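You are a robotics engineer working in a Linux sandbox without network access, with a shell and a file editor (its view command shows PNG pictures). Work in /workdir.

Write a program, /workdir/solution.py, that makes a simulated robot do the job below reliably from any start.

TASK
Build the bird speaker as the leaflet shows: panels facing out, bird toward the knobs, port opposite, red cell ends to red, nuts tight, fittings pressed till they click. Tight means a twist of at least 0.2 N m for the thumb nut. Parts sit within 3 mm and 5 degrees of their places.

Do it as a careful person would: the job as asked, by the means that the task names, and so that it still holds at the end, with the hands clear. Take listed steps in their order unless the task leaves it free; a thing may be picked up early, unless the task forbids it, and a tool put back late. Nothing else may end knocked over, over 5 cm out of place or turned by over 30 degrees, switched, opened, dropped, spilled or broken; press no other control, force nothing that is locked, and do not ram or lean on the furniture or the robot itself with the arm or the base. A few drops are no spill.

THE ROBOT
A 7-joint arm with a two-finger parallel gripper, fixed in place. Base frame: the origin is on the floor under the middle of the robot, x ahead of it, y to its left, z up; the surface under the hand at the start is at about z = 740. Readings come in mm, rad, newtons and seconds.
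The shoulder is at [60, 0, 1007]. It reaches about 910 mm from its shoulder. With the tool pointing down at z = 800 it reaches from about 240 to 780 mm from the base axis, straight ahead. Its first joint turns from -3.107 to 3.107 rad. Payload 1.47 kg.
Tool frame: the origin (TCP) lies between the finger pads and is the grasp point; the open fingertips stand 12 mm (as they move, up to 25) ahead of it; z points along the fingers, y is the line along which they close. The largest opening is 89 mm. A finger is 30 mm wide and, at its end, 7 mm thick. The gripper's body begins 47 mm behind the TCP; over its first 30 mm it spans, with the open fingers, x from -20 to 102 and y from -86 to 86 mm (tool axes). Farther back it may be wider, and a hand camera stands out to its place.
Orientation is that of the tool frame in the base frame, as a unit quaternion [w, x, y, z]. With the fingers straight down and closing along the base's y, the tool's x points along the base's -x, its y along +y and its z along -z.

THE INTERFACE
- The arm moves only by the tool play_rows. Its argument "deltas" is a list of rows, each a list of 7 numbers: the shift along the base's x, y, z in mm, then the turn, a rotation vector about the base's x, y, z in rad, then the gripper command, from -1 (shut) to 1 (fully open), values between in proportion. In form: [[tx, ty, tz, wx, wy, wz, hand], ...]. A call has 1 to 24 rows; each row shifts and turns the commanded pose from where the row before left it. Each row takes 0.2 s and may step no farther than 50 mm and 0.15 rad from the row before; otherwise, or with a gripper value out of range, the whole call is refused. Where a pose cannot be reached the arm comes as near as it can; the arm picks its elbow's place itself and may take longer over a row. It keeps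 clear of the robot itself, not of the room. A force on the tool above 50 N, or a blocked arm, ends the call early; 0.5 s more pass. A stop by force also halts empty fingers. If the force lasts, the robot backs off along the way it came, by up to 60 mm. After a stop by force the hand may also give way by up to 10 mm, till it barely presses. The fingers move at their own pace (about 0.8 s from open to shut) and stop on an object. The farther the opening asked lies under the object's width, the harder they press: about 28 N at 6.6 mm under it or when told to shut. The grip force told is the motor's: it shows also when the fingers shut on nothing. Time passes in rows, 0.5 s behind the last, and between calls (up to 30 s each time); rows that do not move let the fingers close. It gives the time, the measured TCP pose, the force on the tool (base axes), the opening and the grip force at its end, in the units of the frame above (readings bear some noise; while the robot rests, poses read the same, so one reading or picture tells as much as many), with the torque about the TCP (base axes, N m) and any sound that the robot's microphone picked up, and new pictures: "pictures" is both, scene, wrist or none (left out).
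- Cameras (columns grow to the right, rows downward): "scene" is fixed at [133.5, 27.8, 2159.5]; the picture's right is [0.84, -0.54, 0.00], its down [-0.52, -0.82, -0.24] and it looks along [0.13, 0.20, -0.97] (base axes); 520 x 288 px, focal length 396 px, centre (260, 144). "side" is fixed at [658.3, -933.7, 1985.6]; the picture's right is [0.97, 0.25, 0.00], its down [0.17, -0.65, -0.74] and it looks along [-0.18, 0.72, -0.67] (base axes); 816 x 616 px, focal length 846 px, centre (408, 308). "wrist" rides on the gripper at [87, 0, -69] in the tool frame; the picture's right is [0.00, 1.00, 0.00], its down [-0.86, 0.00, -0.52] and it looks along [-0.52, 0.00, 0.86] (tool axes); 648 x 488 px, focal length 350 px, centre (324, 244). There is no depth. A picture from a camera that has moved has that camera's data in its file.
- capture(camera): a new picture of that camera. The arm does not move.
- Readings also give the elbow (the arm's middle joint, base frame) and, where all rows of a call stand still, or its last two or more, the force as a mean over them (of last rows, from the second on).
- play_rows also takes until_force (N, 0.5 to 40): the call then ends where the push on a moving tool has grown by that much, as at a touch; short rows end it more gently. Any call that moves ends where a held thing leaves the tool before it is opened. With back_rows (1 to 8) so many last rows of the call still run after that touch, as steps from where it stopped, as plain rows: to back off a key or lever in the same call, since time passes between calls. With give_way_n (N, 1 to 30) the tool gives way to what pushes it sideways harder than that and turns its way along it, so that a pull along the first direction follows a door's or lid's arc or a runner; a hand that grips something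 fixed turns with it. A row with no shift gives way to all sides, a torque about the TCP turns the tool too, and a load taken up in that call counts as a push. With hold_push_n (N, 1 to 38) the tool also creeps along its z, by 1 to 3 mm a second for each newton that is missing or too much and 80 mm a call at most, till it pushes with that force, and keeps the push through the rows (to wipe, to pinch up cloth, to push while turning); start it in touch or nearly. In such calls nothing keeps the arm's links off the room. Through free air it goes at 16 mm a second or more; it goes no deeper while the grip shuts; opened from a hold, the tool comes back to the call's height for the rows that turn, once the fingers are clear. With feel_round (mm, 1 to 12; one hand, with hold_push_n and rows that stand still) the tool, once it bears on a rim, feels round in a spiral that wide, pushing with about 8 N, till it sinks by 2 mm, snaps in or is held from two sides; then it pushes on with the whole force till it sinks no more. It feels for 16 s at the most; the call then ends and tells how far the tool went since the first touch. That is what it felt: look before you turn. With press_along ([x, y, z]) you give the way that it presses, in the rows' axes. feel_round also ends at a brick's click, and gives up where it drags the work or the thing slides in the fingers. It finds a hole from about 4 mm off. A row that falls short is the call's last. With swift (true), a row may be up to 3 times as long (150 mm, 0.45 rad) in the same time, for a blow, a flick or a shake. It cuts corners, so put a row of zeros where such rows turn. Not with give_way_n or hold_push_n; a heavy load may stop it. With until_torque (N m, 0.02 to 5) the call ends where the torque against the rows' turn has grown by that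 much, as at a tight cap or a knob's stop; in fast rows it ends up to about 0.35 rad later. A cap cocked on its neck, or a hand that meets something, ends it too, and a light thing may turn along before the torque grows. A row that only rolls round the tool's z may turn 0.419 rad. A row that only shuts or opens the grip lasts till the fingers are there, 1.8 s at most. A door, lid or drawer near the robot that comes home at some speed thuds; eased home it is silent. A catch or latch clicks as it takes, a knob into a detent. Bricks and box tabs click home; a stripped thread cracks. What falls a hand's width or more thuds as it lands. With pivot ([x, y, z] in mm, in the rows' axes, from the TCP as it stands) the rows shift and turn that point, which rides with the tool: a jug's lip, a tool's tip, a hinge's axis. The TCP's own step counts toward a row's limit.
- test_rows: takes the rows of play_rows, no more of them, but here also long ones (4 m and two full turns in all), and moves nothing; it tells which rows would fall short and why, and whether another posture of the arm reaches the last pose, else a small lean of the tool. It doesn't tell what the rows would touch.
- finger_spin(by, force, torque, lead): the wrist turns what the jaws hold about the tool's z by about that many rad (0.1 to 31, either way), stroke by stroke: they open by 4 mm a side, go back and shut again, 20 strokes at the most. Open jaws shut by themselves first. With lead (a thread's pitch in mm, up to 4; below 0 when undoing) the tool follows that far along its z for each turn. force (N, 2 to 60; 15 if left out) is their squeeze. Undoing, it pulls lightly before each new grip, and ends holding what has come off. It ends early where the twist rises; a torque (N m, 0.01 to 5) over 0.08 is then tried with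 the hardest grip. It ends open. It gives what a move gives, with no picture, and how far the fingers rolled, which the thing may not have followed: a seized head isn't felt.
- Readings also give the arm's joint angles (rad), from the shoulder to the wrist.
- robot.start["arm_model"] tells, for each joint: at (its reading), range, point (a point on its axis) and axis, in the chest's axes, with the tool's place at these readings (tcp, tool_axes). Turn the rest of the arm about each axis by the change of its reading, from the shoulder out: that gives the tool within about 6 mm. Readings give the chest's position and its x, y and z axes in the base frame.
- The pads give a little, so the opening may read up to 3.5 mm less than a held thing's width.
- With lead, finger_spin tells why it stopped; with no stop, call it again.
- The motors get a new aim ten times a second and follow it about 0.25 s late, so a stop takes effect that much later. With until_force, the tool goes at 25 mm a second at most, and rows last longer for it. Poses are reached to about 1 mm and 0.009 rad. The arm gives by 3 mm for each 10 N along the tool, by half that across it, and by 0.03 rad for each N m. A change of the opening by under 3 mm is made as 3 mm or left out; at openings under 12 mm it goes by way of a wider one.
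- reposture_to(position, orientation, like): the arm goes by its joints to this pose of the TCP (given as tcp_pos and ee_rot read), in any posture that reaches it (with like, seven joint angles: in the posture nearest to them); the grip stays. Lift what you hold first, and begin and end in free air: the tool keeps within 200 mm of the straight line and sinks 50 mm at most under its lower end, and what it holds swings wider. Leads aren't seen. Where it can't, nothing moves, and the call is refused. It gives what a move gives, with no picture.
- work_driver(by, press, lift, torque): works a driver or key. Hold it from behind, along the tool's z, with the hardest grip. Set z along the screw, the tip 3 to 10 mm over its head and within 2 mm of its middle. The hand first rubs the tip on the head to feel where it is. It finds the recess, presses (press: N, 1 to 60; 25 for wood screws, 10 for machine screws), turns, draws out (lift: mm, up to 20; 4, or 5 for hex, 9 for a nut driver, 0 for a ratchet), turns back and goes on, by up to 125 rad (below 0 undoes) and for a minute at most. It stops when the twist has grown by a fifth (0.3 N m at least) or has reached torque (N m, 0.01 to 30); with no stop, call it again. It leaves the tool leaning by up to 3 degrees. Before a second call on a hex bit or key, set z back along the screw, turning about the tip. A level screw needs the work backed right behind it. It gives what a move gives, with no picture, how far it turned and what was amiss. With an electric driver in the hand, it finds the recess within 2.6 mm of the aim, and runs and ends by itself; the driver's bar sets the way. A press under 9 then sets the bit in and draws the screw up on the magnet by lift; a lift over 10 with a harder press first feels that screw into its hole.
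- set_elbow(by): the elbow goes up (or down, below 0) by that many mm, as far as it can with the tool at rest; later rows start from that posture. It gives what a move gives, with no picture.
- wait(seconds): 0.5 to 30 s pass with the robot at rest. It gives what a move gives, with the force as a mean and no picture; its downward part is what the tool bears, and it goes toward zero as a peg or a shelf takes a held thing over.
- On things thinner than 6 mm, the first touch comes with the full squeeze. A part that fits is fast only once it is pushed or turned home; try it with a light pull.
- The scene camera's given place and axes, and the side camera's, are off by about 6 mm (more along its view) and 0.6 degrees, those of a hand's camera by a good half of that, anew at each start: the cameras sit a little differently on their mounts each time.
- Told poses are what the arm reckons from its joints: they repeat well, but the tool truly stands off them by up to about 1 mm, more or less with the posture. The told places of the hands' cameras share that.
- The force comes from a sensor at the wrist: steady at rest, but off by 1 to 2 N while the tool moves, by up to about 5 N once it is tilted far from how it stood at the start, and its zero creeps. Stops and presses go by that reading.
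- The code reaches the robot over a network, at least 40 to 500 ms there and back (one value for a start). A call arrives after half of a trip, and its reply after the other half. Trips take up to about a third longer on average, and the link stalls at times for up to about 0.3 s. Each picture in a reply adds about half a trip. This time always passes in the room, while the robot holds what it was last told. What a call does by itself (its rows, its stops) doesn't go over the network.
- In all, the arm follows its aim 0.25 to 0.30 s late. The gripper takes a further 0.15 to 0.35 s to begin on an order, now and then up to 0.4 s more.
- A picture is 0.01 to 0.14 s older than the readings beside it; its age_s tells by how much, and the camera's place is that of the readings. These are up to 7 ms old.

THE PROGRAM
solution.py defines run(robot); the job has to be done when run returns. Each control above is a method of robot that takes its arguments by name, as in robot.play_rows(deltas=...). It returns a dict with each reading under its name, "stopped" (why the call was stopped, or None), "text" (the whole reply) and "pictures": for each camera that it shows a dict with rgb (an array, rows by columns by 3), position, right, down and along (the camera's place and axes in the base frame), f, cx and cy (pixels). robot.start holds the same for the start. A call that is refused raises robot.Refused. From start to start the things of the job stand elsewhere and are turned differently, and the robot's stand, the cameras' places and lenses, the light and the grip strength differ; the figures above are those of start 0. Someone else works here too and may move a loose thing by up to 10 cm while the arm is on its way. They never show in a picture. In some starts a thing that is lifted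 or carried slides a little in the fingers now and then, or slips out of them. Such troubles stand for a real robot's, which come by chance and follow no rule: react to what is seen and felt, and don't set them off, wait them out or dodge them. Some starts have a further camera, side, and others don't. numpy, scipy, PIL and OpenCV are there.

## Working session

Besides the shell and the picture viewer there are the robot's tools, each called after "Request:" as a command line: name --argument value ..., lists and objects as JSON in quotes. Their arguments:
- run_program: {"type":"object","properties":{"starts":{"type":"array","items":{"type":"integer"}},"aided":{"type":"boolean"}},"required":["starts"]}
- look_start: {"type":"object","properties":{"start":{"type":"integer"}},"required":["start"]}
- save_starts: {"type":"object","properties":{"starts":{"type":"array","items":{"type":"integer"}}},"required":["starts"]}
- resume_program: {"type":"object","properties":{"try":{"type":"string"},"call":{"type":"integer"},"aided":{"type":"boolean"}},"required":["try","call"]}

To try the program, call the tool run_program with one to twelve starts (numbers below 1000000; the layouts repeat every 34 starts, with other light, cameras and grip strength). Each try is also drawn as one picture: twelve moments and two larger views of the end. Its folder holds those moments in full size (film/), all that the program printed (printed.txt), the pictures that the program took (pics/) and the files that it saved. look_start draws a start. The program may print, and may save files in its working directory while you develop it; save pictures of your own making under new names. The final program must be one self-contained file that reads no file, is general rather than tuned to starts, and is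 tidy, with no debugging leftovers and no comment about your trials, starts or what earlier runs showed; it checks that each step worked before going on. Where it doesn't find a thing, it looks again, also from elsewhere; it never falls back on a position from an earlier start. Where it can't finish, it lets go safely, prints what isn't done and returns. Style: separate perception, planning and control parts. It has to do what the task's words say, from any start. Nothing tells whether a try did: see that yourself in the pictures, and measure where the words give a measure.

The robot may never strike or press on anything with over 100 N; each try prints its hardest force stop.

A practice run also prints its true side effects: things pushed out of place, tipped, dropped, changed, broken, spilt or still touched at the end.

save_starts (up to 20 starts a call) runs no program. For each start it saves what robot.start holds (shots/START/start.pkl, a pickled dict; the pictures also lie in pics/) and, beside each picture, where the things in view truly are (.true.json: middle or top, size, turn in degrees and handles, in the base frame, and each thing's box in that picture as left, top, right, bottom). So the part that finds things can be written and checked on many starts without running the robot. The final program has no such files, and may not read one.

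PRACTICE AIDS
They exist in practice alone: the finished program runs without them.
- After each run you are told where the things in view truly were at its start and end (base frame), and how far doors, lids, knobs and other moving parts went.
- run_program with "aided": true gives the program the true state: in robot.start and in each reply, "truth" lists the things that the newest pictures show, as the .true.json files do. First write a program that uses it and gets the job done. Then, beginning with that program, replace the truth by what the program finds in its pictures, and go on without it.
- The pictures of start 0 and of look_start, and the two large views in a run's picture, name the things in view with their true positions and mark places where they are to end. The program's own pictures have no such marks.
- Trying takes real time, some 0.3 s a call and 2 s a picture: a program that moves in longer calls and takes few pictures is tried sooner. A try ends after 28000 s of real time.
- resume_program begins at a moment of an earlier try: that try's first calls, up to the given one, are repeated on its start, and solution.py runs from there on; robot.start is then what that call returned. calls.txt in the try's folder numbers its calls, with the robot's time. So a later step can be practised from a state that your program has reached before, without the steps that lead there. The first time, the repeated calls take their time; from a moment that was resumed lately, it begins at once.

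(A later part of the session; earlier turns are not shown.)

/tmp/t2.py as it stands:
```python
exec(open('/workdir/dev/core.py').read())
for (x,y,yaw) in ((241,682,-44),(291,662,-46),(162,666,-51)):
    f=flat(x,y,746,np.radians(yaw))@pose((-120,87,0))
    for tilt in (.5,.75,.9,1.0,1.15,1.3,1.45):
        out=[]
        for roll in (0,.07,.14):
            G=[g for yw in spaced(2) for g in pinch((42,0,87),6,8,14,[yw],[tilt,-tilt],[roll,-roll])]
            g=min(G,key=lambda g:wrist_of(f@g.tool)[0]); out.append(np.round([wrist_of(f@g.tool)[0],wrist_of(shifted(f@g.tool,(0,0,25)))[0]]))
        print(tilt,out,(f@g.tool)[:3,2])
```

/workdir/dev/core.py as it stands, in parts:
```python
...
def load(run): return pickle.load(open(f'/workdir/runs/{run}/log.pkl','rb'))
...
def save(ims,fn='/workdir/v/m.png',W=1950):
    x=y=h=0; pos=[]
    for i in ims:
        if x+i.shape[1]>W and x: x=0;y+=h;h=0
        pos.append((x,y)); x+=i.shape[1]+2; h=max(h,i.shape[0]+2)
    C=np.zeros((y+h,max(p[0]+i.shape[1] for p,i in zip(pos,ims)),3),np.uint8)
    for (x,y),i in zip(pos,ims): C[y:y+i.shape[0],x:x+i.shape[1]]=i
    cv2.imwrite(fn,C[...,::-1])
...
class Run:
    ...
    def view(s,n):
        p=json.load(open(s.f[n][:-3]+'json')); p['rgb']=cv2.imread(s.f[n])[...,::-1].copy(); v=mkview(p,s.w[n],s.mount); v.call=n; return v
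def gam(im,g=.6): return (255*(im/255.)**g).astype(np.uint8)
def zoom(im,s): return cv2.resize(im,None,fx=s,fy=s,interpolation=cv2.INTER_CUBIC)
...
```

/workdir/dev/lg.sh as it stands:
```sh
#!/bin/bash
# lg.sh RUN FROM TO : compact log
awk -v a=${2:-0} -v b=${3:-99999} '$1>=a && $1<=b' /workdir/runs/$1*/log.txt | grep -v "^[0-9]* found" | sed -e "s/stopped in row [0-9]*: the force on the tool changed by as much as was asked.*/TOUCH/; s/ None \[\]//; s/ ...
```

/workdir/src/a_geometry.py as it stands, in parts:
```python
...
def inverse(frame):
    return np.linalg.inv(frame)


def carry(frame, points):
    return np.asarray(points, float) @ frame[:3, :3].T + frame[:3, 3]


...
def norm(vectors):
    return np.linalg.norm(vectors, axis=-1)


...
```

View /workdir/v/m.png

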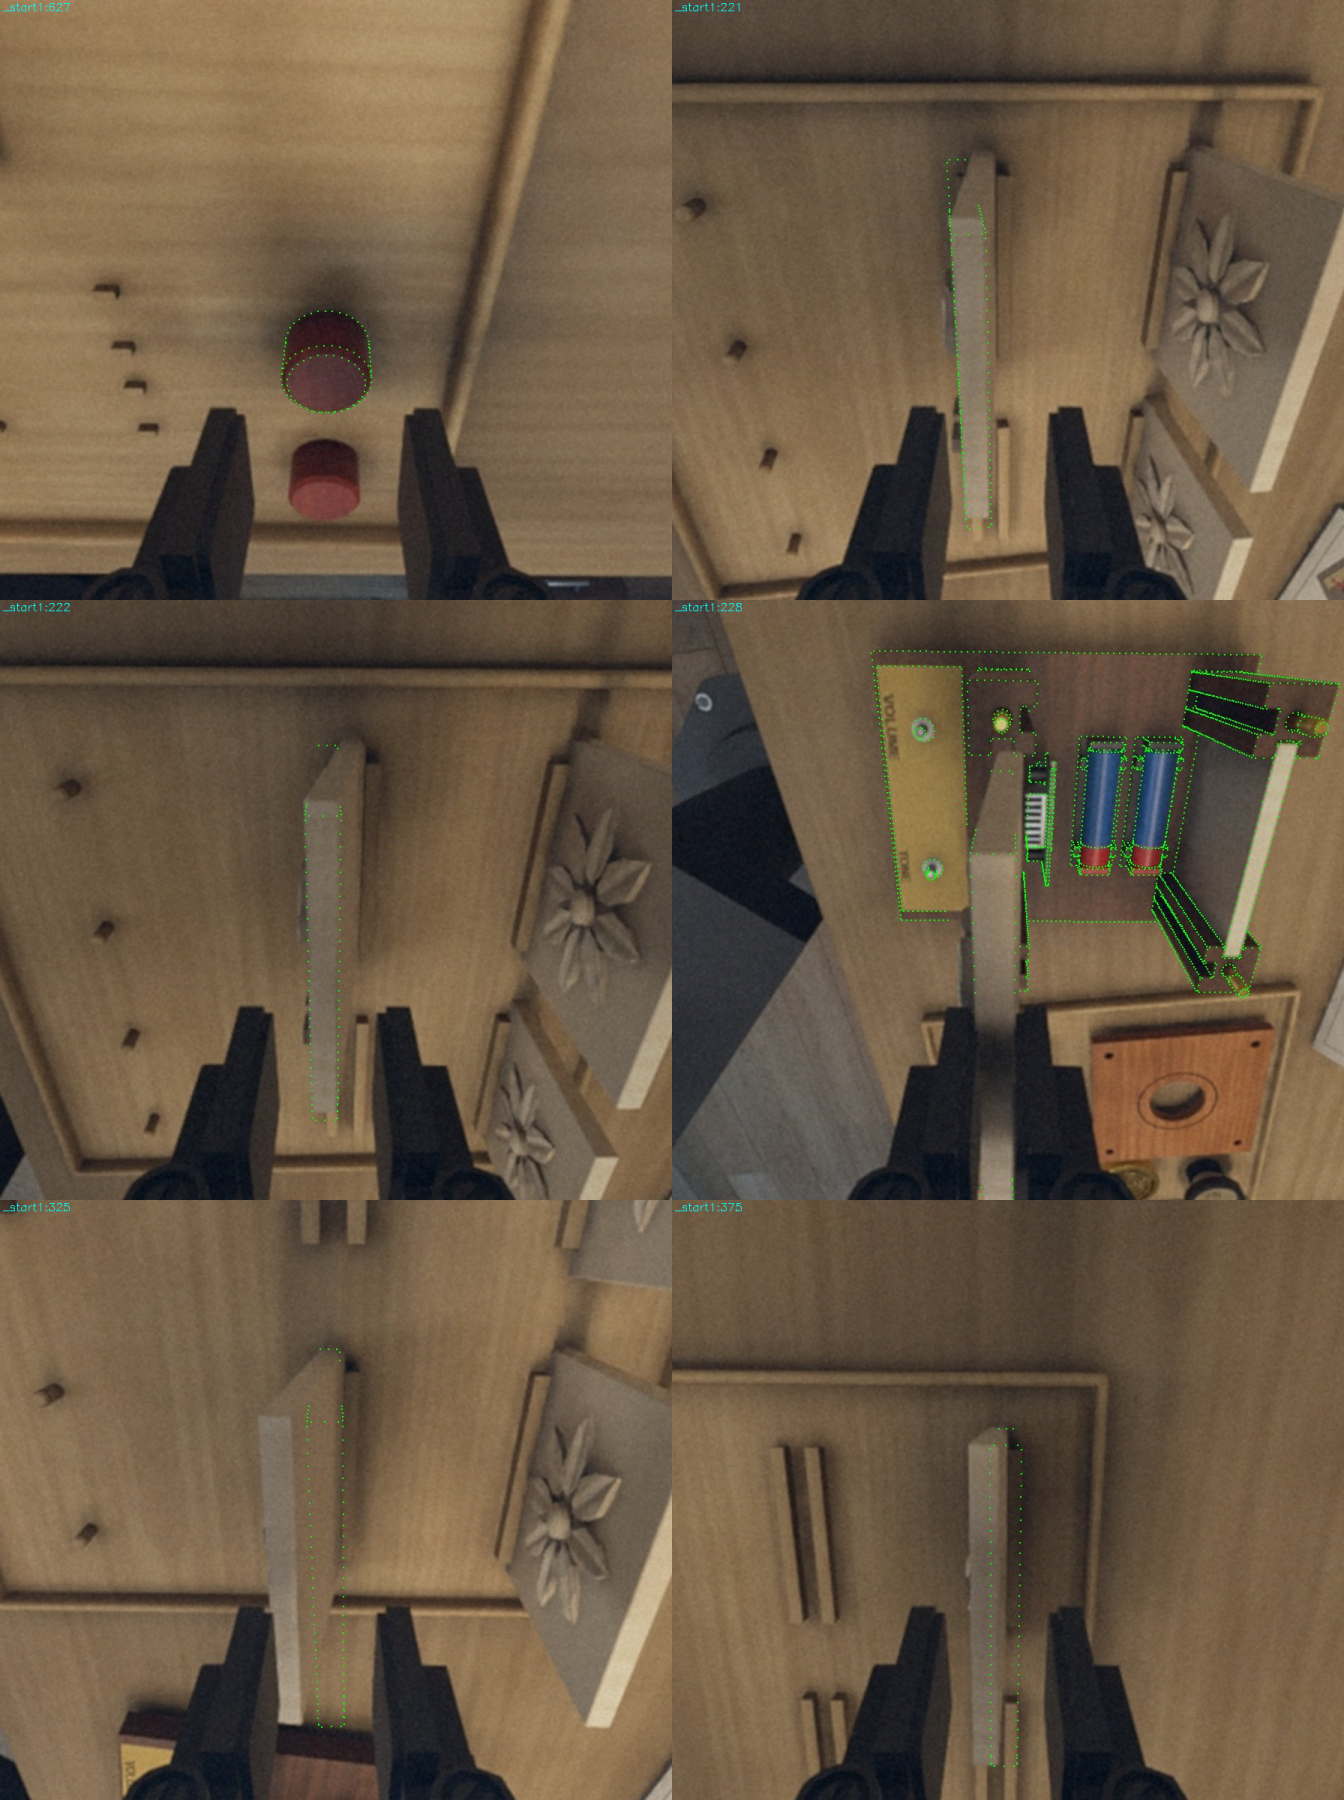

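```bash
cd /workdir && W=150 dev/lg.sh 019_start3 215 324 | grep -v "round\|stayed"; echo; W=150 dev/lg.sh 019_start2 271 420 | grep -v "round\|stayed"
```

```text
215 plinth 0.70 [0.2 -0.1 -0.1 | -0 0 1]
215 seated 0.88 0.86 [-0.0 -0.0 0.7 | 0 -1 -0]
215 ===== 8 bird panel t 553.10
215 plan 0.48 0.00
216 spot 0.52 0.59 [0.6 2.6 -0.0 | 19 0 -10]
220 grip 8.80 27.60 [1.7 1. 0.3] [-0.1 -0.9 -0.2 | 8 4 -1]
223 held 0.60 [2.1 -0.1 4.3 | 1 -103 -2]
223 plinth 0.73 [-0.4 0.1 -0.1 | 0 0 -0]
224 held 0.60 [2.0 -0.1 4.2 | 1 -105 -3]
224 plinth 0.72 [0.4 -0.0 -0.0 | 0 0 -0]
230 aimed [0.5 0.2 96.5 | 1 -2 -2] [0. 0. 0.] c3 w8.0
231 down [1.6 -0.1 88.0 | -2 -4 -0] [-0.5 2.8 0.1] c3 w8.0 row 7: the force on the tool changed by as much a
233 down [2.0 0.3 87.8 | -3 -10 -3] [0.3 3.4 0.2] c3 w8.0 row 4: the force on the tool changed by as much a
238 down [2.2 0.4 88.0 | 0 -7 -0] [-0.5 4.1 0.2] c3 w8.0 row 4: the force on the tool changed by as much a
240 down [3.5 -0.1 88.6 | -4 -14 4] [-0.3 4.7 -0.3] c3 w8.0 row 4: the force on the tool changed by as much a
243 down [3.9 -0.4 88.6 | -4 -14 -0] [-0.5 4.1 0.3] c3 w8.0 row 4: the force on the tool changed by as much a
247 down [4.5 0.4 88.8 | -3 -10 3] [0.1 3.5 0.4] c3 w8.0 row 4: the force on the tool changed by as much a
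249 SETBACK the panel does not go in None
254 plinth 0.71 [0.1 0.0 0.4 | 0 0 2]
255 held 0.62 [1.9 -0.0 4.1 | 0 -111 -2]
255 plinth 0.73 [-0.5 -0.2 0.1 | -0 0 -0]
256 held 0.74 [-3.6 -0.0 -2.0 | -0 -15 -0]
256 plinth 0.73 [0.0 -0.1 -0.0 | 0 0 -1]
260 aimed [-0.3 -0.0 96.1 | -3 -1 5] [0. 0. 0.] c3 w8.0
261 down [0.5 -0.6 92.5 | -3 -1 5] [0.3 0.2 0.2] c3 w8.0 row 6: the force on the tool changed by as much a
263 down [1.0 -0.4 91.9 | -4 -2 5] [0.6 1. 0.5] c3 w8.0 row 4: the force on the tool changed by as much a
268 down [1.6 -0.6 91.3 | 2 1 -1] [0.2 1.2 0.8] c3 w8.0 row 5: the force on the tool changed by as much a
273 down [1.9 -1.4 90.7 | 0 2 -4] [0.2 1.2 1.3] c3 w8.0 row 4: the force on the tool changed by as much a
276 down [2.1 -1.3 90.3 | 1 5 -1] [0.3 0.3 1.8] c3 w8.0 row 4: the force on the tool changed by as much a
279 down [2.9 -1.4 89.9 | -1 1 -1] [0.1 0.5 1.8] c3 w8.0 row 4: the force on the tool changed by as much a
281 SETBACK the panel does not go in None
286 plinth 0.69 [0.0 0.1 0.2 | 0 0 1]
288 slot 0.81 [-0.3 -4.6 -0.0 | 0 0 8]
289 held 0.58 [-3.6 -0.1 -2.0 | 0 -19 1]
290 held 0.67 [-0.0 0.0 1.7 | 0 -169 2]
293 aimed [0.0 0.3 9.7 | 1 -2 -2] [0. 0. 0.] c3 w8.0
294 down [-0.1 -0.4 -1.1 | 2 1 -2] [-0.1 -0.5 2.6] c3 w8.0
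297 press [-0.2 -0.8 -1.1 | -2 1 -2] [-0.6 0. 6.8] c3 w8.0
303 plan 0.09 0.00
304 spot 0.80 0.79 [3.6 -0.2 -0.0 | -0 0 1]
308 grip 8.00 27.90 [ 0.1 -0.2 -0.3] [-0.0 0.2 0.0 | -3 -7 2]
310 held 0.86 [0.1 0.1 -0.1 | 1 3 0]
310 plinth 0.73 [0.4 0.2 -0.1 | 0 0 -1]
311 held 0.85 [0.0 0.1 -0.2 | 2 3 0]
311 plinth 0.72 [-0.1 -0.5 -0.1 | 0 0 1]
315 aimed [0.4 0.2 96.9 | 3 -2 -4] [0. 0. 0.] c3 w8.0
317 down [0.8 0.1 0.2 | 3 1 -4] [-0.4 0.1 4.2] c3 w8.0
319 press [1.1 -0.0 0.2 | 2 -0 -4] [-0.1 -1.1 7.5] c3 w8.0
324 plinth 0.71 [-0.2 0.4 -0.3 | 0 0 -0]
324 seated 0.87 0.78 [0.0 -0.0 -0.2 | 5 2 -2]
324 ===== 9 rosette panel t 822.50
324 plan 0.18 0.00

271 plinth 0.68 [-0.2 -0.0 0.1 | -0 0 0]
271 seated 0.86 0.89 [0.0 0.0 0.5 | -6 4 1]
271 ===== 9 rosette panel t 628.20
272 slot 0.81 [1.5 -13.3 -0.0 | -0 0 -2]
272 plan 5.53 3.00
274 afresh 0.00 0.77
274 spot 0.54 0.91 [-4.4 -15.7 -0.3 | 101 -0 -14]
274 plan 2.19 1.50
276 spot 0.61 0.43 [0.1 -0.1 -0.0 | -4 -0 2]
282 grip 8.00 27.70 [0.8 0.4 0. ] [0.2 0.5 -0.2 | -2 -1 -2]
284 held 0.67 [-2.1 0.1 -3.8 | -1 -49 1]
285 held 0.79 [-2.1 0.1 -3.8 | -1 -49 2]
287 aimed [0.1 -0.0 10.0 | 2 -2 1] [0. 0. 0.] c3 w8.0
288 down [0.4 0.0 9.9 | 1 -5 -1] [-0.1 -0.9 -1. ] c3 w8.0 row 4: the force on the tool changed by as much a
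290 down [0.3 -0.2 10.0 | 0 -3 -1] [-0.2 -0.8 -1.6] c3 w8.0 row 4: the force on the tool changed by as much a
292 down [-2.8 -3.7 0.6 | -2 -1 -5] [-0.5 -2.4 1.9] c3 w8.0
296 press [-3.2 -3.4 0.7 | 3 4 -5] [-1.1 -1.3 6.7] c3 w8.0
301 plan 1.80 0.00
303 afresh 0.24 0.59
303 spot 0.61 0.46 [25.0 -4.6 0.0 | -8 -0 -6]
303 plan 0.88 0.00
304 spot 0.51 0.35 [-2.0 2.3 -0.0 | 26 -0 2]
308 grip 8.00 27.90 [-0.2 0. -0.1] [0.2 -0.2 0.2 | 0 3 3]
310 held 0.51 [1.7 -0.1 9.4 | -0 -254 1]
310 plinth 0.64 [-0.1 -0.2 0.1 | -0 0 -1]
311 held 0.46 [-7.2 -0.1 9.3 | -0 -151 1]
311 plinth 0.65 [0.4 0.3 0.2 | -0 0 -0]
316 aimed [0.5 -0.2 96.3 | -2 -5 1] [0. 0. 0.] c3 w8.0
317 down [3.7 -0.2 71.9 | -3 -11 1] [1.8 1.8 0. ] c3 w8.0 row 11: the force on the tool changed by as much 
320 down [3.8 -0.4 68.8 | -4 -4 -2] [ 2.6 3.2 -0.1] c3 w8.0 row 4: the force on the tool changed by as much a
325 down [3.4 -0.4 67.9 | 1 1 -4] [1.3 0.7 0.7] c3 w8.0 row 5: the force on the tool changed by as much a
328 down [3.8 -0.3 67.3 | -6 -3 -4] [1.1 0.9 0.9] c3 w8.0 row 4: the force on the tool changed by as much a
333 down [4.7 -0.5 65.1 | -3 3 -2] [1.4 1.9 0.8] c3 w8.0 row 5: the force on the tool changed by as much a
336 down [5.7 -1.2 62.5 | -6 2 -2] [1.5 1.2 0.4] c3 w8.0 row 5: the force on the tool changed by as much a
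339 SETBACK the panel does not go in None
344 plinth 0.67 [-0.0 -1.6 0.4 | -0 0 -3]
345 held 0.80 [-17.9 0.1 -0.3 | 3 -100 -0]
345 plinth 0.64 [-0.0 -0.1 0.1 | -0 0 2]
346 held 0.77 [-18.0 0.1 -0.3 | 4 -98 0]
346 plinth 0.65 [-0.5 0.2 0.1 | -0 0 -0]
349 aimed [-0.1 0.2 96.7 | 5 1 3] [0. 0. 0.] c3 w8.0
350 down [-0.3 -0.7 41.4 | 4 4 2] [ 3. 3.7 -4.3] c3 w8.0 row 17: the force on the tool changed by as much 
353 down [0.9 -0.2 23.6 | 1 6 -6] [0.4 0.1 0.5] c3 w8.0 row 7: the force on the tool changed by as much a
357 down [1.2 -0.7 0.1 | -1 8 -1] [0.7 0.6 2.6] c3 w8.0
361 press [1.8 -1.4 -0.5 | -1 8 -1] [0.6 0.7 7.2] c3 w8.0
367 plinth 0.62 [1.3 -0.5 0.1 | -0 -0 -6]
367 seated 0.77 0.69 [-0.0 0.0 1.1 | -4 -1 6]
367 ===== 10 rosette panel t 869.20
368 slot 0.79 [-17.3 -2.8 0.0 | -0 0 -6]
368 plan 9.05 6.45
370 spot 0.18 0.81 [-3.2 0.3 0.0 | -19 -0 -18]
370 SETBACK the panel is not where it was seen [215.51 827.37 745.13]
374 lacking []
375 spot 0.64 0.91 [-1.1 0.2 0.0 | 8 0 1]
375 panel 0.07 0.07 0.59
376 slot 0.87 [-6.5 0.2 0.0 | 0 -0 -1]
376 plan 4.39 2.25
378 spot 0.40 0.91 [0.3 3.0 -0.0 | 29 0 10]
382 grip 8.00 27.90 [0.5 0.2 0.1] [0.4 -0.1 0.0 | -1 1 -1]
384 held 0.64 [-0.5 -0.1 -0.0 | 2 -1 -2]
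385 held 0.70 [-0.4 0.0 -0.0 | 3 0 -3]
390 aimed [-0.1 0.4 9.1 | -1 -2 6] [0. 0. 0.] c3 w8.0
391 down [-0.0 -0.8 6.0 | -1 -2 6] [-0.2 -0.2 0.1] c3 w8.0 row 6: the force on the tool changed by as much a
394 down [-0.9 -0.0 0.2 | 2 4 4] [-0.5 -1.4 7.6] c3 w8.0
394 press [-0.9 -0.0 0.2 | 2 4 4] [-0.5 -1.4 7.6] c3 w8.0
399 plan 0.87 0.75
401 spot 0.71 0.51 [0.4 -0.6 0.0 | -1 -0 8]
406 grip 8.00 27.30 [-0.1 0. -0.1] [-0.2 0.0 -0.5 | 2 3 2]
408 held 0.75 [0.6 0.1 0.5 | -0 -3 1]
408 plinth 0.68 [-0.4 -0.5 -0.0 | -0 -0 0]
409 held 0.81 [0.7 0.1 0.4 | -0 -7 2]
409 plinth 0.68 [0.2 0.1 0.1 | -0 -0 0]
410 aimed [-0.2 0.2 96.9 | 2 -5 0] [0. 0. 0.] c3 w8.0
412 down [-0.4 -0.2 0.4 | -1 -3 1] [-0.3 -0.1 3.6] c3 w8.0
415 press [-0.7 -0.3 0.5 | -3 2 1] [0.3 0.2 7. ] c3 w8.0
420 plinth 0.66 [0.4 0.3 0.1 | -0 -0 1]
420 seated 0.85 0.75 [-0.0 -0.0 0.1 | 4 -3 -0]
420 ===== 11 top board t 999.40
420 plan 0.22 0.00
```

```bash
cd /workdir && W=150 dev/lg.sh 019_start4 241 400 | grep -v "round\|stayed"; echo; W=150 dev/lg.sh 019_start7 226 443 | grep -v "round\|stayed"
```

```text
241 plinth 0.66 [0.2 0.2 -0.1 | -0 0 1]
241 seated 0.89 0.74 [-0.0 0.0 -0.0 | -3 -3 -3]
241 ===== 9 rosette panel t 515.40
241 plan 2.73 0.75
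242 spot 0.38 0.00 [-0.3 -2.8 -0.0 | -21 0 -9]
242 SETBACK the panel is not where it was seen [164.66 724.23 746.43]
247 lacking []
249 spot 0.59 0.91 [0.6 0.2 -0.0 | 3 -0 -1]
249 panel 0.07 0.05 0.53
250 spot 0.65 0.91 [-0.1 4.9 0.0 | 53 0 1]
250 panel 0.07 0.05 0.53
250 plan 1.18 0.75
251 spot 0.58 0.51 [-0.3 -0.9 -0.0 | -11 -0 -10]
255 grip 8.00 27.80 [1. 0.2 2.1] [0.2 -0.2 -0.6 | -2 3 1]
257 held 0.51 [1.5 0.3 7.4 | 0 -302 0]
257 plinth 0.69 [0.4 -0.2 0.1 | -0 0 -3]
258 held 0.61 [7.3 0.2 12.3 | 1 -153 -2]
258 plinth 0.72 [-0.2 0.0 -0.2 | -0 0 0]
262 aimed [0.0 -0.3 96.7 | 1 2 -3] [0. 0. 0.] c3 w8.0
263 down [2.5 0.2 94.0 | 2 -0 -3] [-1.1 0. -6.3] c3 w8.0 row 5: the force on the tool changed by as much a
265 down [3.0 0.9 93.1 | 4 2 -12] [ 0. 0.4 -5.1] c3 w8.0 row 4: the force on the tool changed by as much a
268 down [0.4 1.7 79.0 | -15 155 40] [-0.4 0.1 -5.2] c3 w8.0 row 5: the force on the tool changed by as much a
270 down [0.8 1.5 77.8 | -18 148 43] [-0.6 0.2 -5.1] c3 w8.0 row 5: the force on the tool changed by as much a
272 down [1.3 1.4 75.9 | -14 152 42] [ 0.8 -0.3 -5.2] c3 w8.0 row 5: the force on the tool changed by as much a
278 down [0.7 1.8 65.5 | -11 147 35] [ 0.2 1.3 -4.2] c3 w8.4 row 5: the force on the tool changed by as much a
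280 SETBACK the panel does not go in None
285 plinth 0.66 [-0.1 0.1 -0.1 | -0 -0 -2]
287 held 0.46 [12.0 0.4 2.0 | 0 -103 -1]
287 plinth 0.73 [0.2 -0.3 -0.1 | -0 0 1]
288 held 0.43 [12.2 0.2 2.0 | 0 -103 -1]
288 plinth 0.71 [0.0 0.1 -0.0 | 0 -0 -0]
296 SETBACK the arm does not get to its place None
306 plinth 0.68 [-0.1 -0.0 -0.0 | -0 -0 -1]
308 slot 0.80 [-1.7 -16.1 -0.0 | 0 0 -15]
309 held 0.39 [12.1 0.1 2.0 | 0 -103 -1]
310 held 0.38 [12.1 0.1 1.9 | 0 -103 -1]
317 aimed [-0.1 0.2 10.4 | -3 2 2] [0. 0. 0.] c3 w8.0
318 down [-1.3 0.3 10.0 | -0 3 3] [ -2.4 2.3 -28.5] c3 w8.0 row 4: the force on the tool changed by as much a
325 down [-1.5 1.3 10.1 | 11 16 2] [ -2.5 0.3 -27.9] c3 w8.0 row 4: the force on the tool changed by as much a
331 down [-1.9 4.0 10.5 | 27 41 3] [ -2.5 0.7 -28.1] c3 w8.0 row 5: the force on the tool changed by as much a
338 down [-5.1 5.5 10.5 | 40 64 4] [ -2.7 1.1 -28.1] c3 w8.0 row 4: the force on the tool changed by as much a
345 down [-6.7 7.3 10.5 | 55 89 -4] [ -2.9 1.1 -28.1] c3 w8.0 row 4: the force on the tool changed by as much a
352 down [-6.8 9.6 10.4 | 72 110 -5] [ -2.7 0.4 -27.6] c3 w8.0 row 4: the force on the tool changed by as much a
358 SETBACK the panel does not go in None
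363 plinth 0.68 [-0.0 -0.1 -0.2 | -0 -0 1]
365 held 0.53 [2.2 -0.0 -6.9 | -0 196 -1]
365 plinth 0.72 [0.1 0.0 -0.1 | 0 -0 -1]
366 held 0.44 [2.7 -0.1 -6.9 | 0 196 -1]
366 plinth 0.68 [0.3 0.0 0.1 | -0 -0 -0]
374 SETBACK the arm does not get to its place None
384 plinth 0.36 [12.6 -15.8 -0.1 | 0 -0 -95]
385 plinth found 0.13 [256.68 464.87 740.19]
386 plinth found 0.14 [247.44 467.17 740.15]
387 plinth found 0.06 [895.67 164.23 740.2 ]
388 plinth found 0.17 [247.27 454.97 740.24]
389 held 0.41 [2.7 0.1 -6.9 | 0 194 0]
389 plinth 0.67 [-6.7 0.2 0.2 | -0 0 7]
390 held 0.40 [2.7 -0.1 -6.9 | -0 193 0]
390 plinth 0.65 [-0.0 -0.1 0.0 | -0 -0 0]
398 SETBACK the arm does not get to its place None

226 plinth 0.63 [-0.1 0.4 0.1 | 0 0 1]
226 seated 0.76 0.79 [-0.0 0.0 0.6 | -5 -2 3]
226 ===== 8 bird panel t 502.20
226 plan 16.25 0.75
227 spot 0.72 0.83 [0.0 6.2 -0.0 | 67 0 -7]
227 plan 15.29 0.75
228 spot 0.81 0.89 [-0.9 0.1 -0.1 | -1 0 1]
232 grip 8.00 28.30 [0. 0.2 0.3] [0.2 0.1 -0.3 | 0 -2 -2]
235 held 0.64 [0.5 0.1 0.3 | -1 12 1]
235 plinth 0.67 [-0.9 -0.7 -0.2 | 0 -0 -2]
236 held 0.77 [4.4 0.2 -1.4 | 3 -133 -0]
236 plinth 0.60 [0.4 0.4 -0.2 | 0 0 -2]
244 aimed [0.2 -0.1 94.5 | -0 -5 1] [0. 0. 0.] c3 w8.4
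245 down [0.3 -0.2 98.8 | -1 2 -2] [-4.9 -6. -7.6] c3 w8.4 row 5: the force on the tool changed by as much a
250 down [-0.6 1.2 99.6 | -0 -5 1] [-4.5 -5.2 -7.7] c3 w8.4 row 4: the force on the tool changed by as much a
255 down [-5.5 4.0 85.5 | 10 16 -34] [-4.7 -6. -6.1] c3 w8.4 row 4: the force on the tool changed by as much a
260 down [-8.6 5.0 87.0 | 11 13 -34] [-4.3 -6.1 -5.4] c3 w8.0 row 4: the force on the tool changed by as much a
265 down [-10.7 5.5 88.1 | 11 11 -34] [-3.4 -4.6 -6.6] c3 w8.0 row 4: the force on the tool changed by as much a
269 down [-14.4 5.6 89.6 | 14 16 -31] [-4.5 -5.9 -6.1] c3 w8.0 row 5: the force on the tool changed by as much a
273 SETBACK the panel does not go in None
278 plinth 0.66 [-0.1 -0.4 -0.1 | -0 0 0]
279 held 0.62 [5.5 0.1 0.8 | 3 -431 1]
279 plinth 0.65 [-0.3 0.2 0.0 | 0 0 -1]
280 held 0.61 [5.1 0.1 0.7 | 3 -434 -1]
280 plinth 0.65 [0.3 0.4 -0.1 | 0 0 0]
287 aimed [-0.6 -0.0 96.1 | -2 2 2] [0. 0. 0.] c3 w8.0
288 down [0.3 -0.8 65.0 | -3 -4 3] [-0.2 -0.8 -0.1] c3 w8.0 row 12: the force on the tool changed by as much 
290 down [-0.3 -0.0 63.8 | -4 -1 -2] [ 0.1 -0.6 -0.1] c3 w8.0 row 3: the force on the tool changed by as much a
294 down [-0.6 0.4 62.2 | 1 -1 0] [-0.4 -0.4 0.3] c3 w8.0 row 4: the force on the tool changed by as much a
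297 down [-1.3 0.1 58.1 | -0 -3 0] [-0.3 -0.4 0.4] c3 w8.0 row 4: the force on the tool changed by as much a
302 down [-2.1 0.7 53.7 | -0 -0 -7] [-0.2 -0.9 -0.2] c3 w8.0 row 4: the force on the tool changed by as much a
304 down [-2.9 0.9 49.3 | -1 2 -4] [-0.9 -0.6 0.4] c3 w8.0 row 3: the force on the tool changed by as much a
306 SETBACK the panel does not go in None
311 plinth 0.66 [-0.1 -0.6 -0.2 | -0 0 1]
313 slot 0.68 [0.4 -0.7 -0.0 | 0 -0 5]
314 held 0.58 [12.4 0.1 2.0 | 3 -483 0]
315 held 0.64 [12.6 0.0 2.0 | 2 -484 2]
318 aimed [0.0 -0.1 9.5 | -4 -4 1] [0. 0. 0.] c3 w8.0
319 down [-0.2 -0.4 -0.8 | -4 -2 1] [-0.5 -0.4 3.3] c3 w8.0
322 press [-0.3 -0.4 -0.8 | -7 -1 2] [-0.8 -0.8 6.7] c3 w8.0
327 plan 0.89 0.75
328 afresh 0.26 0.76
328 spot 0.66 0.64 [-0.5 -14.9 0.0 | -35 -0 4]
328 plan 1.05 0.75
329 spot 0.74 0.74 [0.2 0.6 -0.0 | 5 0 -3]
336 grip 8.40 27.70 [-2. -0.7 1.3] [0.6 -1.0 -0.1 | 6 -3 -0]
338 held 0.65 [-0.0 0.0 0.0 | 0 1 -0]
338 plinth 0.66 [0.2 0.4 -0.2 | 0 -0 -0]
339 held 0.64 [0.1 0.0 -0.1 | 0 1 -0]
339 plinth 0.65 [-0.1 0.3 -0.2 | 0 0 -1]
340 aimed [-0.3 0.1 96.5 | 3 3 2] [0. 0. 0.] c3 w8.0
342 down [0.6 0.1 0.1 | 1 -1 1] [-1. -1.3 5. ] c3 w8.0
344 press [0.8 0.1 0.1 | 1 -1 1] [0.5 0.9 6.6] c3 w8.0
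351 plinth 0.64 [-0.1 0.3 -0.0 | 0 0 1]
351 seated 0.80 0.64 [0.0 0.0 2.4 | -2 2 -0]
351 ===== 9 rosette panel t 767.00
352 slot 0.85 [0.4 2.9 0.0 | -0 -0 12]
352 plan 6.38 4.30
353 afresh 0.34 1.03
353 spot 0.79 0.81 [-1.8 1.3 -0.0 | 43 0 14]
357 grip 8.00 27.70 [-0.6 -0.3 -0.3] [0.2 -0.3 -0.3 | -2 5 1]
359 held 0.58 [-0.3 -0.8 0.4 | 1 -7 -2]
360 held 0.66 [-0.1 -0.8 0.5 | 2 -9 -3]
365 aimed [-0.0 -0.0 9.4 | -5 1 -6] [0. 0. 0.] c3 w8.0
366 down [-1.0 0.3 7.9 | -1 3 -5] [ 0.2 -0.3 1.2] c3 w8.0 row 5: the force on the tool changed by as much a
368 down [-1.2 0.6 0.0 | -0 5 -5] [0.1 0.1 0.8] c3 w8.0 row 7: the force on the tool changed by as much a
372 press [-1.0 0.8 0.1 | 5 5 -5] [-0.4 -1.2 6.8] c3 w8.0
378 plan 1.75 0.75
379 spot 0.10 0.55 [-0.9 0.9 -0.0 | -6 -0 22]
379 SETBACK the panel is not where it was seen [299.28 669.13 746. ]
386 plinth 0.63 [0.2 -0.1 0.2 | -0 -0 0]
386 seated 0.19 0.00 [-0.0 -0.0 0.7 | 8 -2 -9]
386 lacking ['panel']
391 hint panel 0.19 [702.8 478.58 746. ]
394 hint panel 0.17 [570.07 614.41 745.99]
397 lacking ['panel']
402 hint panel 0.16 [524.74 642.91 746. ]
405 hint panel 0.14 [617.9 555.63 746. ]
409 spot 0.64 0.91 [-1.1 6.2 0.0 | 52 -0 1]
409 panel 0.06 0.06 0.56
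409 SETBACK no grip takes the panel to its place [270.88 809.84 746. ]
417 plinth 0.64 [-0.0 -0.4 -0.2 | -0 -0 -2]
417 seated 0.20 0.00 [-0.0 -0.0 -0.3 | 3 -3 -8]
417 lacking ['panel']
422 hint panel 0.23 [469.15 732.83 745.99]
425 hint panel 0.20 [700.13 479.48 746.02]
428 lacking []
430 spot 0.61 0.91 [-0.4 -0.3 0.0 | -15 -0 -1]
430 panel 0.06 0.05 0.61
430 SETBACK no view of the place can be had None
434 plinth 0.62 [0.0 0.0 -0.0 | -0 -0 1]
434 SETBACK no view of the place can be had None
438 plinth 0.60 [-0.0 0.2 -0.4 | 0 0 0]
438 SETBACK no view of the place can be had None
442 plinth 0.61 [0.1 -0.1 -0.3 | -0 -0 -0]
442 SETBACK no view of the place can be had None
```

```bash
cd /workdir && cat dev/t2.py | head -30; python3 - <<'E'
import json,glob
f=sorted(glob.glob('/workdir/runs/019_start3/pics/*'))[:6]; print(f)
f=sorted(glob.glob('/workdir/shots/3/pics/*.true.json')); print(f)
d=json.load(open(f[0])); print(json.dumps(d)[:1200])
E
sed -n '223p' runs/019_start3/replies.txt | cut -c1-1800
```

```text
exec(open('/workdir/dev/core.py').read())
def truth_of(start):
    T={}
    for f in glob.glob(f'/workdir/shots/{start%34}/pics/*.true.json'):
        for t in json.load(open(f))['things']: T[(t['name'],tuple(t['centre']))]=t
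    return list(T.values())
NAMES={'cell':'battery','amplifier card':'ampl','post':'corner','panel':'panel','top board':'top b','loudspeaker':'small l','grille':'brass g','knob':'wooden k'}
def report(kind,frames,T):
    out=[]
    C=[t for t in T if kind.name in NAMES and NAMES[kind.name] in t['name']]
    for sc,fit in frames:
        c=carry(fit.frame,(kind.shape.bounds[0]+kind.shape.bounds[1])/2)
        if C:
            t=min(C,key=lambda t:norm(t['centre'][:2]-c[:2]))
            out.append('%.2f/%.2f d%.0f y%.0f'%(sc,fit.support,norm(t['centre'][:2]-c[:2]),np.degrees(wrap(yaw_of(fit.frame)-np.radians(t['yaw']))) if kind.symmetry else 0))
        else: out.append('%.2f/%.2f'%(sc,fit.support))
    return kind.name[:6]+': '+', '.join(out)
['/workdir/runs/019_start3/pics/000_scene.json', '/workdir/runs/019_start3/pics/000_scene.png', '/workdir/runs/019_start3/pics/000_side.json', '/workdir/runs/019_start3/pics/000_side.png', '/workdir/runs/019_start3/pics/000_wrist.json', '/workdir/runs/019_start3/pics/000_wrist.png']
['/workdir/shots/3/pics/000_scene.true.json', '/workdir/shots/3/pics/000_side.true.json', '/workdir/shots/3/pics/000_wrist.true.json']
{"time_s": 0.0, "things": [{"name": "speaker plinth", "centre": [246.0, 407.0, 809.0], "size": [154.0, 201.0, 139.0], "yaw": 95.0, "tilt": 0, "foot_top_z": [740.0, 879.0], "box": [241, 134, 308, 202]}, {"name": "corner post", "centre": [-88.0, 616.0, 796.0], "size": [26.0, 26.0, 100.0], "yaw": -42.0, "tilt": 0, "foot_top_z": [746.0, 846.0], "box": [373, 139, 389, 147]}, {"name": "corner post", "centre": [-34.0, 650.0, 796.0], "size": [26.0, 26.0, 100.0], "yaw": -17.0, "tilt": 0, "foot_top_z": [746.0, 846.0], "box": [368, 155, 386, 166]}, {"name": "corner post", "centre": [16.0, 590.0, 796.0], "size": [26.0, 26.0, 100.0],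 "yaw": 1.0, "tilt": 0, "foot_top_z": [746.0, 846.0], "box": [347, 153, 364, 165]}, {"name": "corner post", "centre": [45.0, 495.0, 796.0], "size": [26.0, 26.0, 100.0], "yaw": -42.0, "tilt": 0, "foot_top_z": [746.0, 846.0], "box": [325, 142, 338, 150]}, {"name": "bird panel", "centre": [1.0, 670.0, 793.0], "size": [97.0, 14.0, 94.0], "yaw": -42.0, "tilt": 5, "foot_top_z": [745.0, 841.0], "box": [357, 169, 392, 174]}, {"name": "port panel", "centre": [93.0, 593.0, 793.0], "size": [97.0, 12.0, 94.0], "yaw": -42.0, "tilt": 0, "foot_top_z": [746.0, 840.0], "box": [325, 
223 play_rows {'pictures': 'wrist'} 5 rows [ 56.02 -51.33  -0.03   0.    -0.     0.48] hand -1.00 -> t: 575.6 | tcp_pos: [277.3, 409.5, 1010.3] | ee_rot: [-0.003, 0.679, 0.734, 0.001] | force: [0.0, 0.4, -0.1] | moment: [-0.05, -0.01, 0.0] | width: 8.0 | grip_force: 27.5 | joint angles: [1.288, -0.049, -0.202, 1.97, -0.005, 1.216, -0.562] | elbow: [81.0, 32.9, 1302.0] | joints allow a turn about the tool's z of: [3.491, -2.443] | chest position: [-0.1, -0.0, 1007.1] | chest axes: [[1.0, 0.0, 0.0], [0.0, 1.0, 0.0], [0.0, 0.0, 1.0]] [('speaker p', 246.0, 407.0, 809.0, 95.0, 0), ('corner po', 162.0, 456.0, 809.0, -85.0, 0), ('corner po', 171.0, 344.0, 809.0, 5.0, 0), ('corner po', 283.0, 353.0, 809.0, 95.0, 0), ('corner po', 274.0, 465.0, 809.0, -176.0, 0), ('bird pane', 280.0, 409.0, 949.0, 94.0, 2), ('port pane', 165.0, 399.0, 811.0, -85.0, 0), ('rosette p', 58.0, 733.0, 793.0, -42.0, 0), ('rosette p', 147.0, 653.0, 793.0, -42.0, 0), ('top board', 493.0, 276.0, 761.0, -41.0, 0), ('small lou', 604.0, 228.0, 764.0, -41.0, 0), ('brass gri', 557.0, 171.0, 752.0, -41.0, 0), ('amplifier', 260.0, 408.0, 791.0, 95.0, 1), ('battery c', 193.0, 402.0, 776.0, 95.0, 3), ('wooden kn', 517.0, 116.0, 754.0, -41.0, 0), ('battery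 c', 223.0, 405.0, 776.0, 95.0, 5)]
```

```bash
cd /workdir && cat > dev/t3.py <<'E'
exec(open('/workdir/dev/core.py').read())
import re
for s in sys.argv[1:]:
    R=Run(s); T=dict(R.truth); print('--',s)
    for l in open(R.d+'/log.txt'):
        n=int(l.split()[0]) if l.split()[0].isdigit() else 0
        if '=====' in l: cur=l
        if ' held ' in l and 'panel' in cur and n in T:
            v=R.view(n); P=[t for t in T[n] if 'pan' in t[0] or 'rosette' in t[0]]
            t=min(P,key=lambda t:norm(np.array(t[1:4])-v.tool[:3,3]))
            lean=np.degrees(np.arccos(-v.tool[2,2]))
            print(l.strip()[:52].ljust(52),'true centre in tool',carry(inverse(v.tool),t[1:4]).round(1),'tilt',t[5],'tool lean %.1f'%lean)
E
python3 dev/t3.py 019_start1 019_start2 019_start3 019_start4 019_start6 019_start7
```

```text
-- 019_start1
198 held 0.49 [0.7 0.1 0.4 | -0 -2 -0]               true centre in tool [-1.3 -0.4 62.4] tilt 2 tool lean 0.3
199 held 0.52 [0.7 0.0 0.4 | -1 -4 0]                true centre in tool [-1.  -0.3 62.2] tilt 1 tool lean 0.3
228 held 0.56 [1.9 -0.4 4.7 | -0 -48 0]              true centre in tool [ 3.7 -3.  63. ] tilt 2 tool lean 0.1
229 held 0.50 [2.0 -0.3 4.7 | -0 -48 -1]             true centre in tool [ 3.6 -2.6 63. ] tilt 3 tool lean 2.4
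267 held 0.52 [3.0 -0.1 4.7 | -0 -49 -1]             true centre in tool [ 0.4 -4.3 62. ] tilt 1 tool lean 2.9
268 held 0.63 [4.0 0.0 1.9 | -1 -100 -0]             true centre in tool [ 0.3 -4.  61.7] tilt 1 tool lean 2.9
306 held 0.46 [5.1 -0.0 -0.3 | -1 -50 -0]            true centre in tool [ 2.5 -4.1 61.3] tilt 4 tool lean 5.9
307 held 0.64 [5.0 0.0 -0.3 | -1 -49 -0]             true centre in tool [ 1.6 -3.9 61.9] tilt 1 tool lean 2.9
341 held 0.53 [-0.2 0.1 -0.0 | -1 -3 1]              true centre in tool [-0.3 -3.  61.5] tilt 1 tool lean 0.4
342 held 0.58 [-0.2 0.0 -0.1 | -2 -6 1]              true centre in tool [ 0.1 -3.2 61.6] tilt 1 tool lean 0.3
361 held 0.57 [0.4 0.1 -0.2 | 1 -7 -1]               true centre in tool [-1.4  1.3 60.9] tilt 1 tool lean 0.3
362 held 0.60 [0.4 0.1 -0.2 | 2 -7 -2]               true centre in tool [-1.9  1.  61.4] tilt 1 tool lean 0.6
388 held 0.64 [-0.2 0.1 -0.2 | 0 -4 -0]              true centre in tool [-12.5  -3.6  57.9] tilt 0 tool lean 14.3
389 held 0.67 [-0.2 0.0 -0.3 | 0 -5 -0]              true centre in tool [-11.9  -3.4  58.3] tilt 0 tool lean 14.5
-- 019_start2
214 held 0.72 [-0.5 0.1 0.3 | -0 -2 2]               true centre in tool [-10.  -1.  58.] tilt 1 tool lean 14.3
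215 held 0.71 [-0.4 0.0 0.2 | -0 -2 2]               true centre in tool [-10.   -1.3  58.2] tilt 0 tool lean 14.3
237 held 0.58 [-0.3 0.1 0.6 | -1 -4 1]               true centre in tool [11.7 -2.5 72.1] tilt 1 tool lean 28.8
238 held 0.77 [-0.5 0.1 0.6 | -1 -3 2]               true centre in tool [12.5 -2.6 72.7] tilt 1 tool lean 28.8
255 held 0.65 [0.7 0.1 0.5 | -0 4 1]                 true centre in tool [-9.9 -2.5 58.2] tilt 1 tool lean 14.0
256 held 0.68 [0.7 0.1 0.5 | -1 4 2]                 true centre in tool [-10.5  -3.2  58.1] tilt 1 tool lean 14.2
284 held 0.67 [-2.1 0.1 -3.8 | -1 -49 1]             true centre in tool [ 8.3 -2.3 68.6] tilt 1 tool lean 28.7
285 held 0.79 [-2.1 0.1 -3.8 | -1 -49 2]             true centre in tool [ 8.8 -2.4 68.8] tilt 3 tool lean 31.6Traceback (most recent call last):
  File "/workdir/dev/t3.py", line 9, in <module>
    v=R.view(n); P=[t for t in T[n] if 'pan' in t[0] or 'rosette' in t[0]]
  File "<string>", line 47, in view
KeyError: 291
```

```bash
cd /workdir && sed -i "s/if ' held ' in l and/if l.split()[1:2]==['held'] and/" dev/t3.py && python3 dev/t3.py 019_start2 019_start3 019_start4 019_start6 019_start7 | cut -c1-130 | sed 's/true centre in tool/T/; s/   */ /g' | tail -n +9
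```

```text
285 held 0.79 [-2.1 0.1 -3.8 | -1 -49 2] T [ 8.8 -2.4 68.8] tilt 3 tool lean 31.6
310 held 0.51 [1.7 -0.1 9.4 | -0 -254 1] T [-25.2 3.9 61. ] tilt 1 tool lean 0.2
311 held 0.46 [-7.2 -0.1 9.3 | -0 -151 1] T [-25.5 3.7 61. ] tilt 15 tool lean 14.5
345 held 0.80 [-17.9 0.1 -0.3 | 3 -100 -0] T [-26.2 3.5 59.1] tilt 6 tool lean 8.6
346 held 0.77 [-18.0 0.1 -0.3 | 4 -98 0] T [-25.7 3.5 59.2] tilt 3 tool lean 5.8
384 held 0.64 [-0.5 -0.1 -0.0 | 2 -1 -2] T [-0.6 2.4 74.4] tilt 1 tool lean 42.9
385 held 0.70 [-0.4 0.0 -0.0 | 3 0 -3] T [-1.2 2.1 73.7] tilt 0 tool lean 42.9
408 held 0.75 [0.6 0.1 0.5 | -0 -3 1] T [-10.5 -1.5 57.5] tilt 0 tool lean 14.5
409 held 0.81 [0.7 0.1 0.4 | -0 -7 2] T [-9.9 -1.1 58.3] tilt 0 tool lean 14.5
-- 019_start3
199 held 0.88 [0.2 0.0 -0.6 | 1 -0 0] T [ 0.9 -0.5 60.8] tilt 0 tool lean 0.2
200 held 0.87 [0.5 0.1 -0.6 | 1 -2 0] T [ 0.9 -0. 60.4] tilt 0 tool lean 0.1
223 held 0.60 [2.1 -0.1 4.3 | 1 -103 -2] T [ 0. 4. 61.4] tilt 2 tool lean 0.3
224 held 0.60 [2.0 -0.1 4.2 | 1 -105 -3] T [-0.5 4.2 61.5] tilt 5 tool lean 5.3
255 held 0.62 [1.9 -0.0 4.1 | 0 -111 -2] T [-4.4 4.7 61.1] tilt 1 tool lean 6.0
256 held 0.74 [-3.6 -0.0 -2.0 | -0 -15 -0] T [-3.5 4.4 60.2] tilt 1 tool lean 6.2
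289 held 0.58 [-3.6 -0.1 -2.0 | 0 -19 1] T [-6.4 4.6 59.3] tilt 6 tool lean 1.0
290 held 0.67 [-0.0 0.0 1.7 | 0 -169 2] T [-6.8 5.4 59.2] tilt 6 tool lean 1.0
310 held 0.86 [0.1 0.1 -0.1 | 1 3 0] T [ 1.4 4.5 61.2] tilt 0 tool lean 0.7
311 held 0.85 [0.0 0.1 -0.2 | 2 3 0] T [ 1.1 4.6 60.7] tilt 0 tool lean 0.3
332 held 0.83 [0.4 0.1 -0.2 | 4 -0 0] T [ 1.6 -4. 61. ] tilt 1 tool lean 0.3
333 held 0.82 [0.4 0.1 -0.2 | 5 -2 1] T [ 2.2 -3.6 60.8] tilt 0 tool lean 0.3
356 held 0.72 [0.6 0.1 0.0 | -2 -5 0] T [11.8 1.3 57.3] tilt 0 tool lean 14.3
357 held 0.73 [0.6 0.0 -0.0 | -3 -6 -1] T [11.9 2. 57.1] tilt 0 tool lean 14.2
-- 019_start4
199 held 0.82 [0.4 0.1 6.9 | 1 -2 -0] T [ 0.1 2.3 68.7] tilt 0 tool lean 0.2
200 held 0.83 [0.4 0.1 6.9 | 1 -2 -1] T [ 0.4 2.9 68.4] tilt 0 tool lean 0.1
224 held 0.71 [-2.6 0.0 0.4 | -1 2 2] T [-12.7 -1.7 58.3] tilt 1 tool lean 13.9
225 held 0.75 [-2.6 -0.0 0.4 | -1 2 3] T [-12.7 -1.6 58. ] tilt 1 tool lean 13.9
257 held 0.51 [1.5 0.3 7.4 | 0 -302 0] T [-15.7 -1.6 69.8] tilt 1 tool lean 14.5
258 held 0.61 [7.3 0.2 12.3 | 1 -153 -2] T [-12.8 -2.7 68.1] tilt 20 tool lean 31.4
287 held 0.46 [12.0 0.4 2.0 | 0 -103 -1] T [ 3.6 -1.8 66.2] tilt 32 tool lean 23.1
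288 held 0.43 [12.2 0.2 2.0 | 0 -103 -1] T [ 3.3 -2.1 66.1] tilt 30 tool lean 20.6
309 held 0.39 [12.1 0.1 2.0 | 0 -103 -1] T [ 7.6 -2.6 73.1] tilt 34 tool lean 20.1
310 held 0.38 [12.1 0.1 1.9 | 0 -103 -1] T [ 2.8 -6.6 71.8] tilt 31 tool lean 22.3
365 held 0.53 [2.2 -0.0 -6.9 | -0 196 -1] T [12.1 -2.8 56.8] tilt 31 tool lean 20.2
366 held 0.44 [2.7 -0.1 -6.9 | 0 196 -1] T [13.3 -3.2 56.5] tilt 17 tool lean 3.2
389 held 0.41 [2.7 0.1 -6.9 | 0 194 0] T [27.5 -2.2 54.1] tilt 44 tool lean 3.1
390 held 0.40 [2.7 -0.1 -6.9 | -0 193 0] T [26.9 -2.8 53.3] tilt 45 tool lean 3.2
-- 019_start6
347 held 0.76 [0.9 0.0 0.4 | 0 -1 -1] T [ 0.9 -3.1 61.4] tilt 0 tool lean 0.2
348 held 0.77 [0.8 0.0 0.3 | -0 -1 -1] T [ 1.5 -2.7 61.6] tilt 0 tool lean 0.2
368 held 0.76 [-0.1 0.0 0.8 | 0 -4 -0] T [-11.4 -1.7 59. ] tilt 0 tool lean 14.8
369 held 0.75 [-0.1 0.0 0.8 | 1 -5 -1] T [-11.2 -2.5 59.1] tilt 0 tool lean 14.7
393 held 0.75 [0.2 0.0 0.0 | -0 -3 0] T [-11.6 -2.7 58.1] tilt 0 tool lean 14.5
394 held 0.73 [0.2 -0.0 -0.0 | -1 -2 0] T [-11.9 -2.9 57.8] tilt 0 tool lean 14.6
415 held 0.74 [0.1 -0.1 -0.1 | 1 -4 -1] T [ 0.9 -3.5 75.3] tilt 0 tool lean 43.2
416 held 0.77 [0.1 -0.1 -0.1 | 1 -3 -1] T [ 1.2 -3.4 75.9] tilt 0 tool lean 43.1
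436 held 0.83 [1.7 -0.1 -0.6 | -2 -2 -1] T [-0.1 2.3 61.3] tilt 0 tool lean 0.1
437 held 0.82 [1.8 -0.1 -0.6 | -3 -2 -2] T [ 0.8 2. 61.2] tilt 0 tool lean 0.1
-- 019_start7
210 held 0.81 [0.1 0.1 0.4 | -0 -1 1] T [-10. -1.5 58.9] tilt 0 tool lean 14.4
211 held 0.79 [0.2 0.1 0.3 | -1 -2 2] T [-10.4 -1.6 58.9] tilt 0 tool lean 14.4
235 held 0.64 [0.5 0.1 0.3 | -1 12 1] T [12.5 2.7 57.7] tilt 0 tool lean 14.7
236 held 0.77 [4.4 0.2 -1.4 | 3 -133 -0] T [ 7.7 3.2 58.1] tilt 8 tool lean 14.4
279 held 0.62 [5.5 0.1 0.8 | 3 -431 1] T [-6.4 2.7 57.2] tilt 23 tool lean 6.7
280 held 0.61 [5.1 0.1 0.7 | 3 -434 -1] T [-6.4 2.9 57.6] tilt 6 tool lean 10.1
314 held 0.58 [12.4 0.1 2.0 | 3 -483 0] T [-4.8 3. 57.5] tilt 3 tool lean 10.6
315 held 0.64 [12.6 0.0 2.0 | 2 -484 2] T [-5.8 3. 57.1] tilt 0 tool lean 13.2
338 held 0.65 [-0.0 0.0 0.0 | 0 1 -0] T [-9.6 3.1 58.4] tilt 1 tool lean 13.9
339 held 0.64 [0.1 0.0 -0.1 | 0 1 -0] T [-9.8 3. 58.1] tilt 1 tool lean 14.1
359 held 0.58 [-0.3 -0.8 0.4 | 1 -7 -2] T [12.3 -2.4 73.5] tilt 8 tool lean 30.1
360 held 0.66 [-0.1 -0.8 0.5 | 2 -9 -3] T [12.5 -3. 73.8] tilt 8 tool lean 30.1
```

```bash
cd /workdir && cat > dev/t4.py <<'E'
exec(open('/workdir/dev/core.py').read())
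ims=[]
for a in sys.argv[1:]:
    s,n=a.split(':'); R=Run('019_start'+s); v=R.view(int(n)); im=zoom(gam(v.rgb[:,284:364],.7),2).copy(); cv2.putText(im,a,(3,14),0,.5,(255,255,0)); ims.append(im)
save(ims)
E
python3 dev/t4.py 1:198 1:228 1:268 1:307 3:223 3:290 2:310 2:284 4:257 4:258 7:236 6:415
```

```text
(no output)
```

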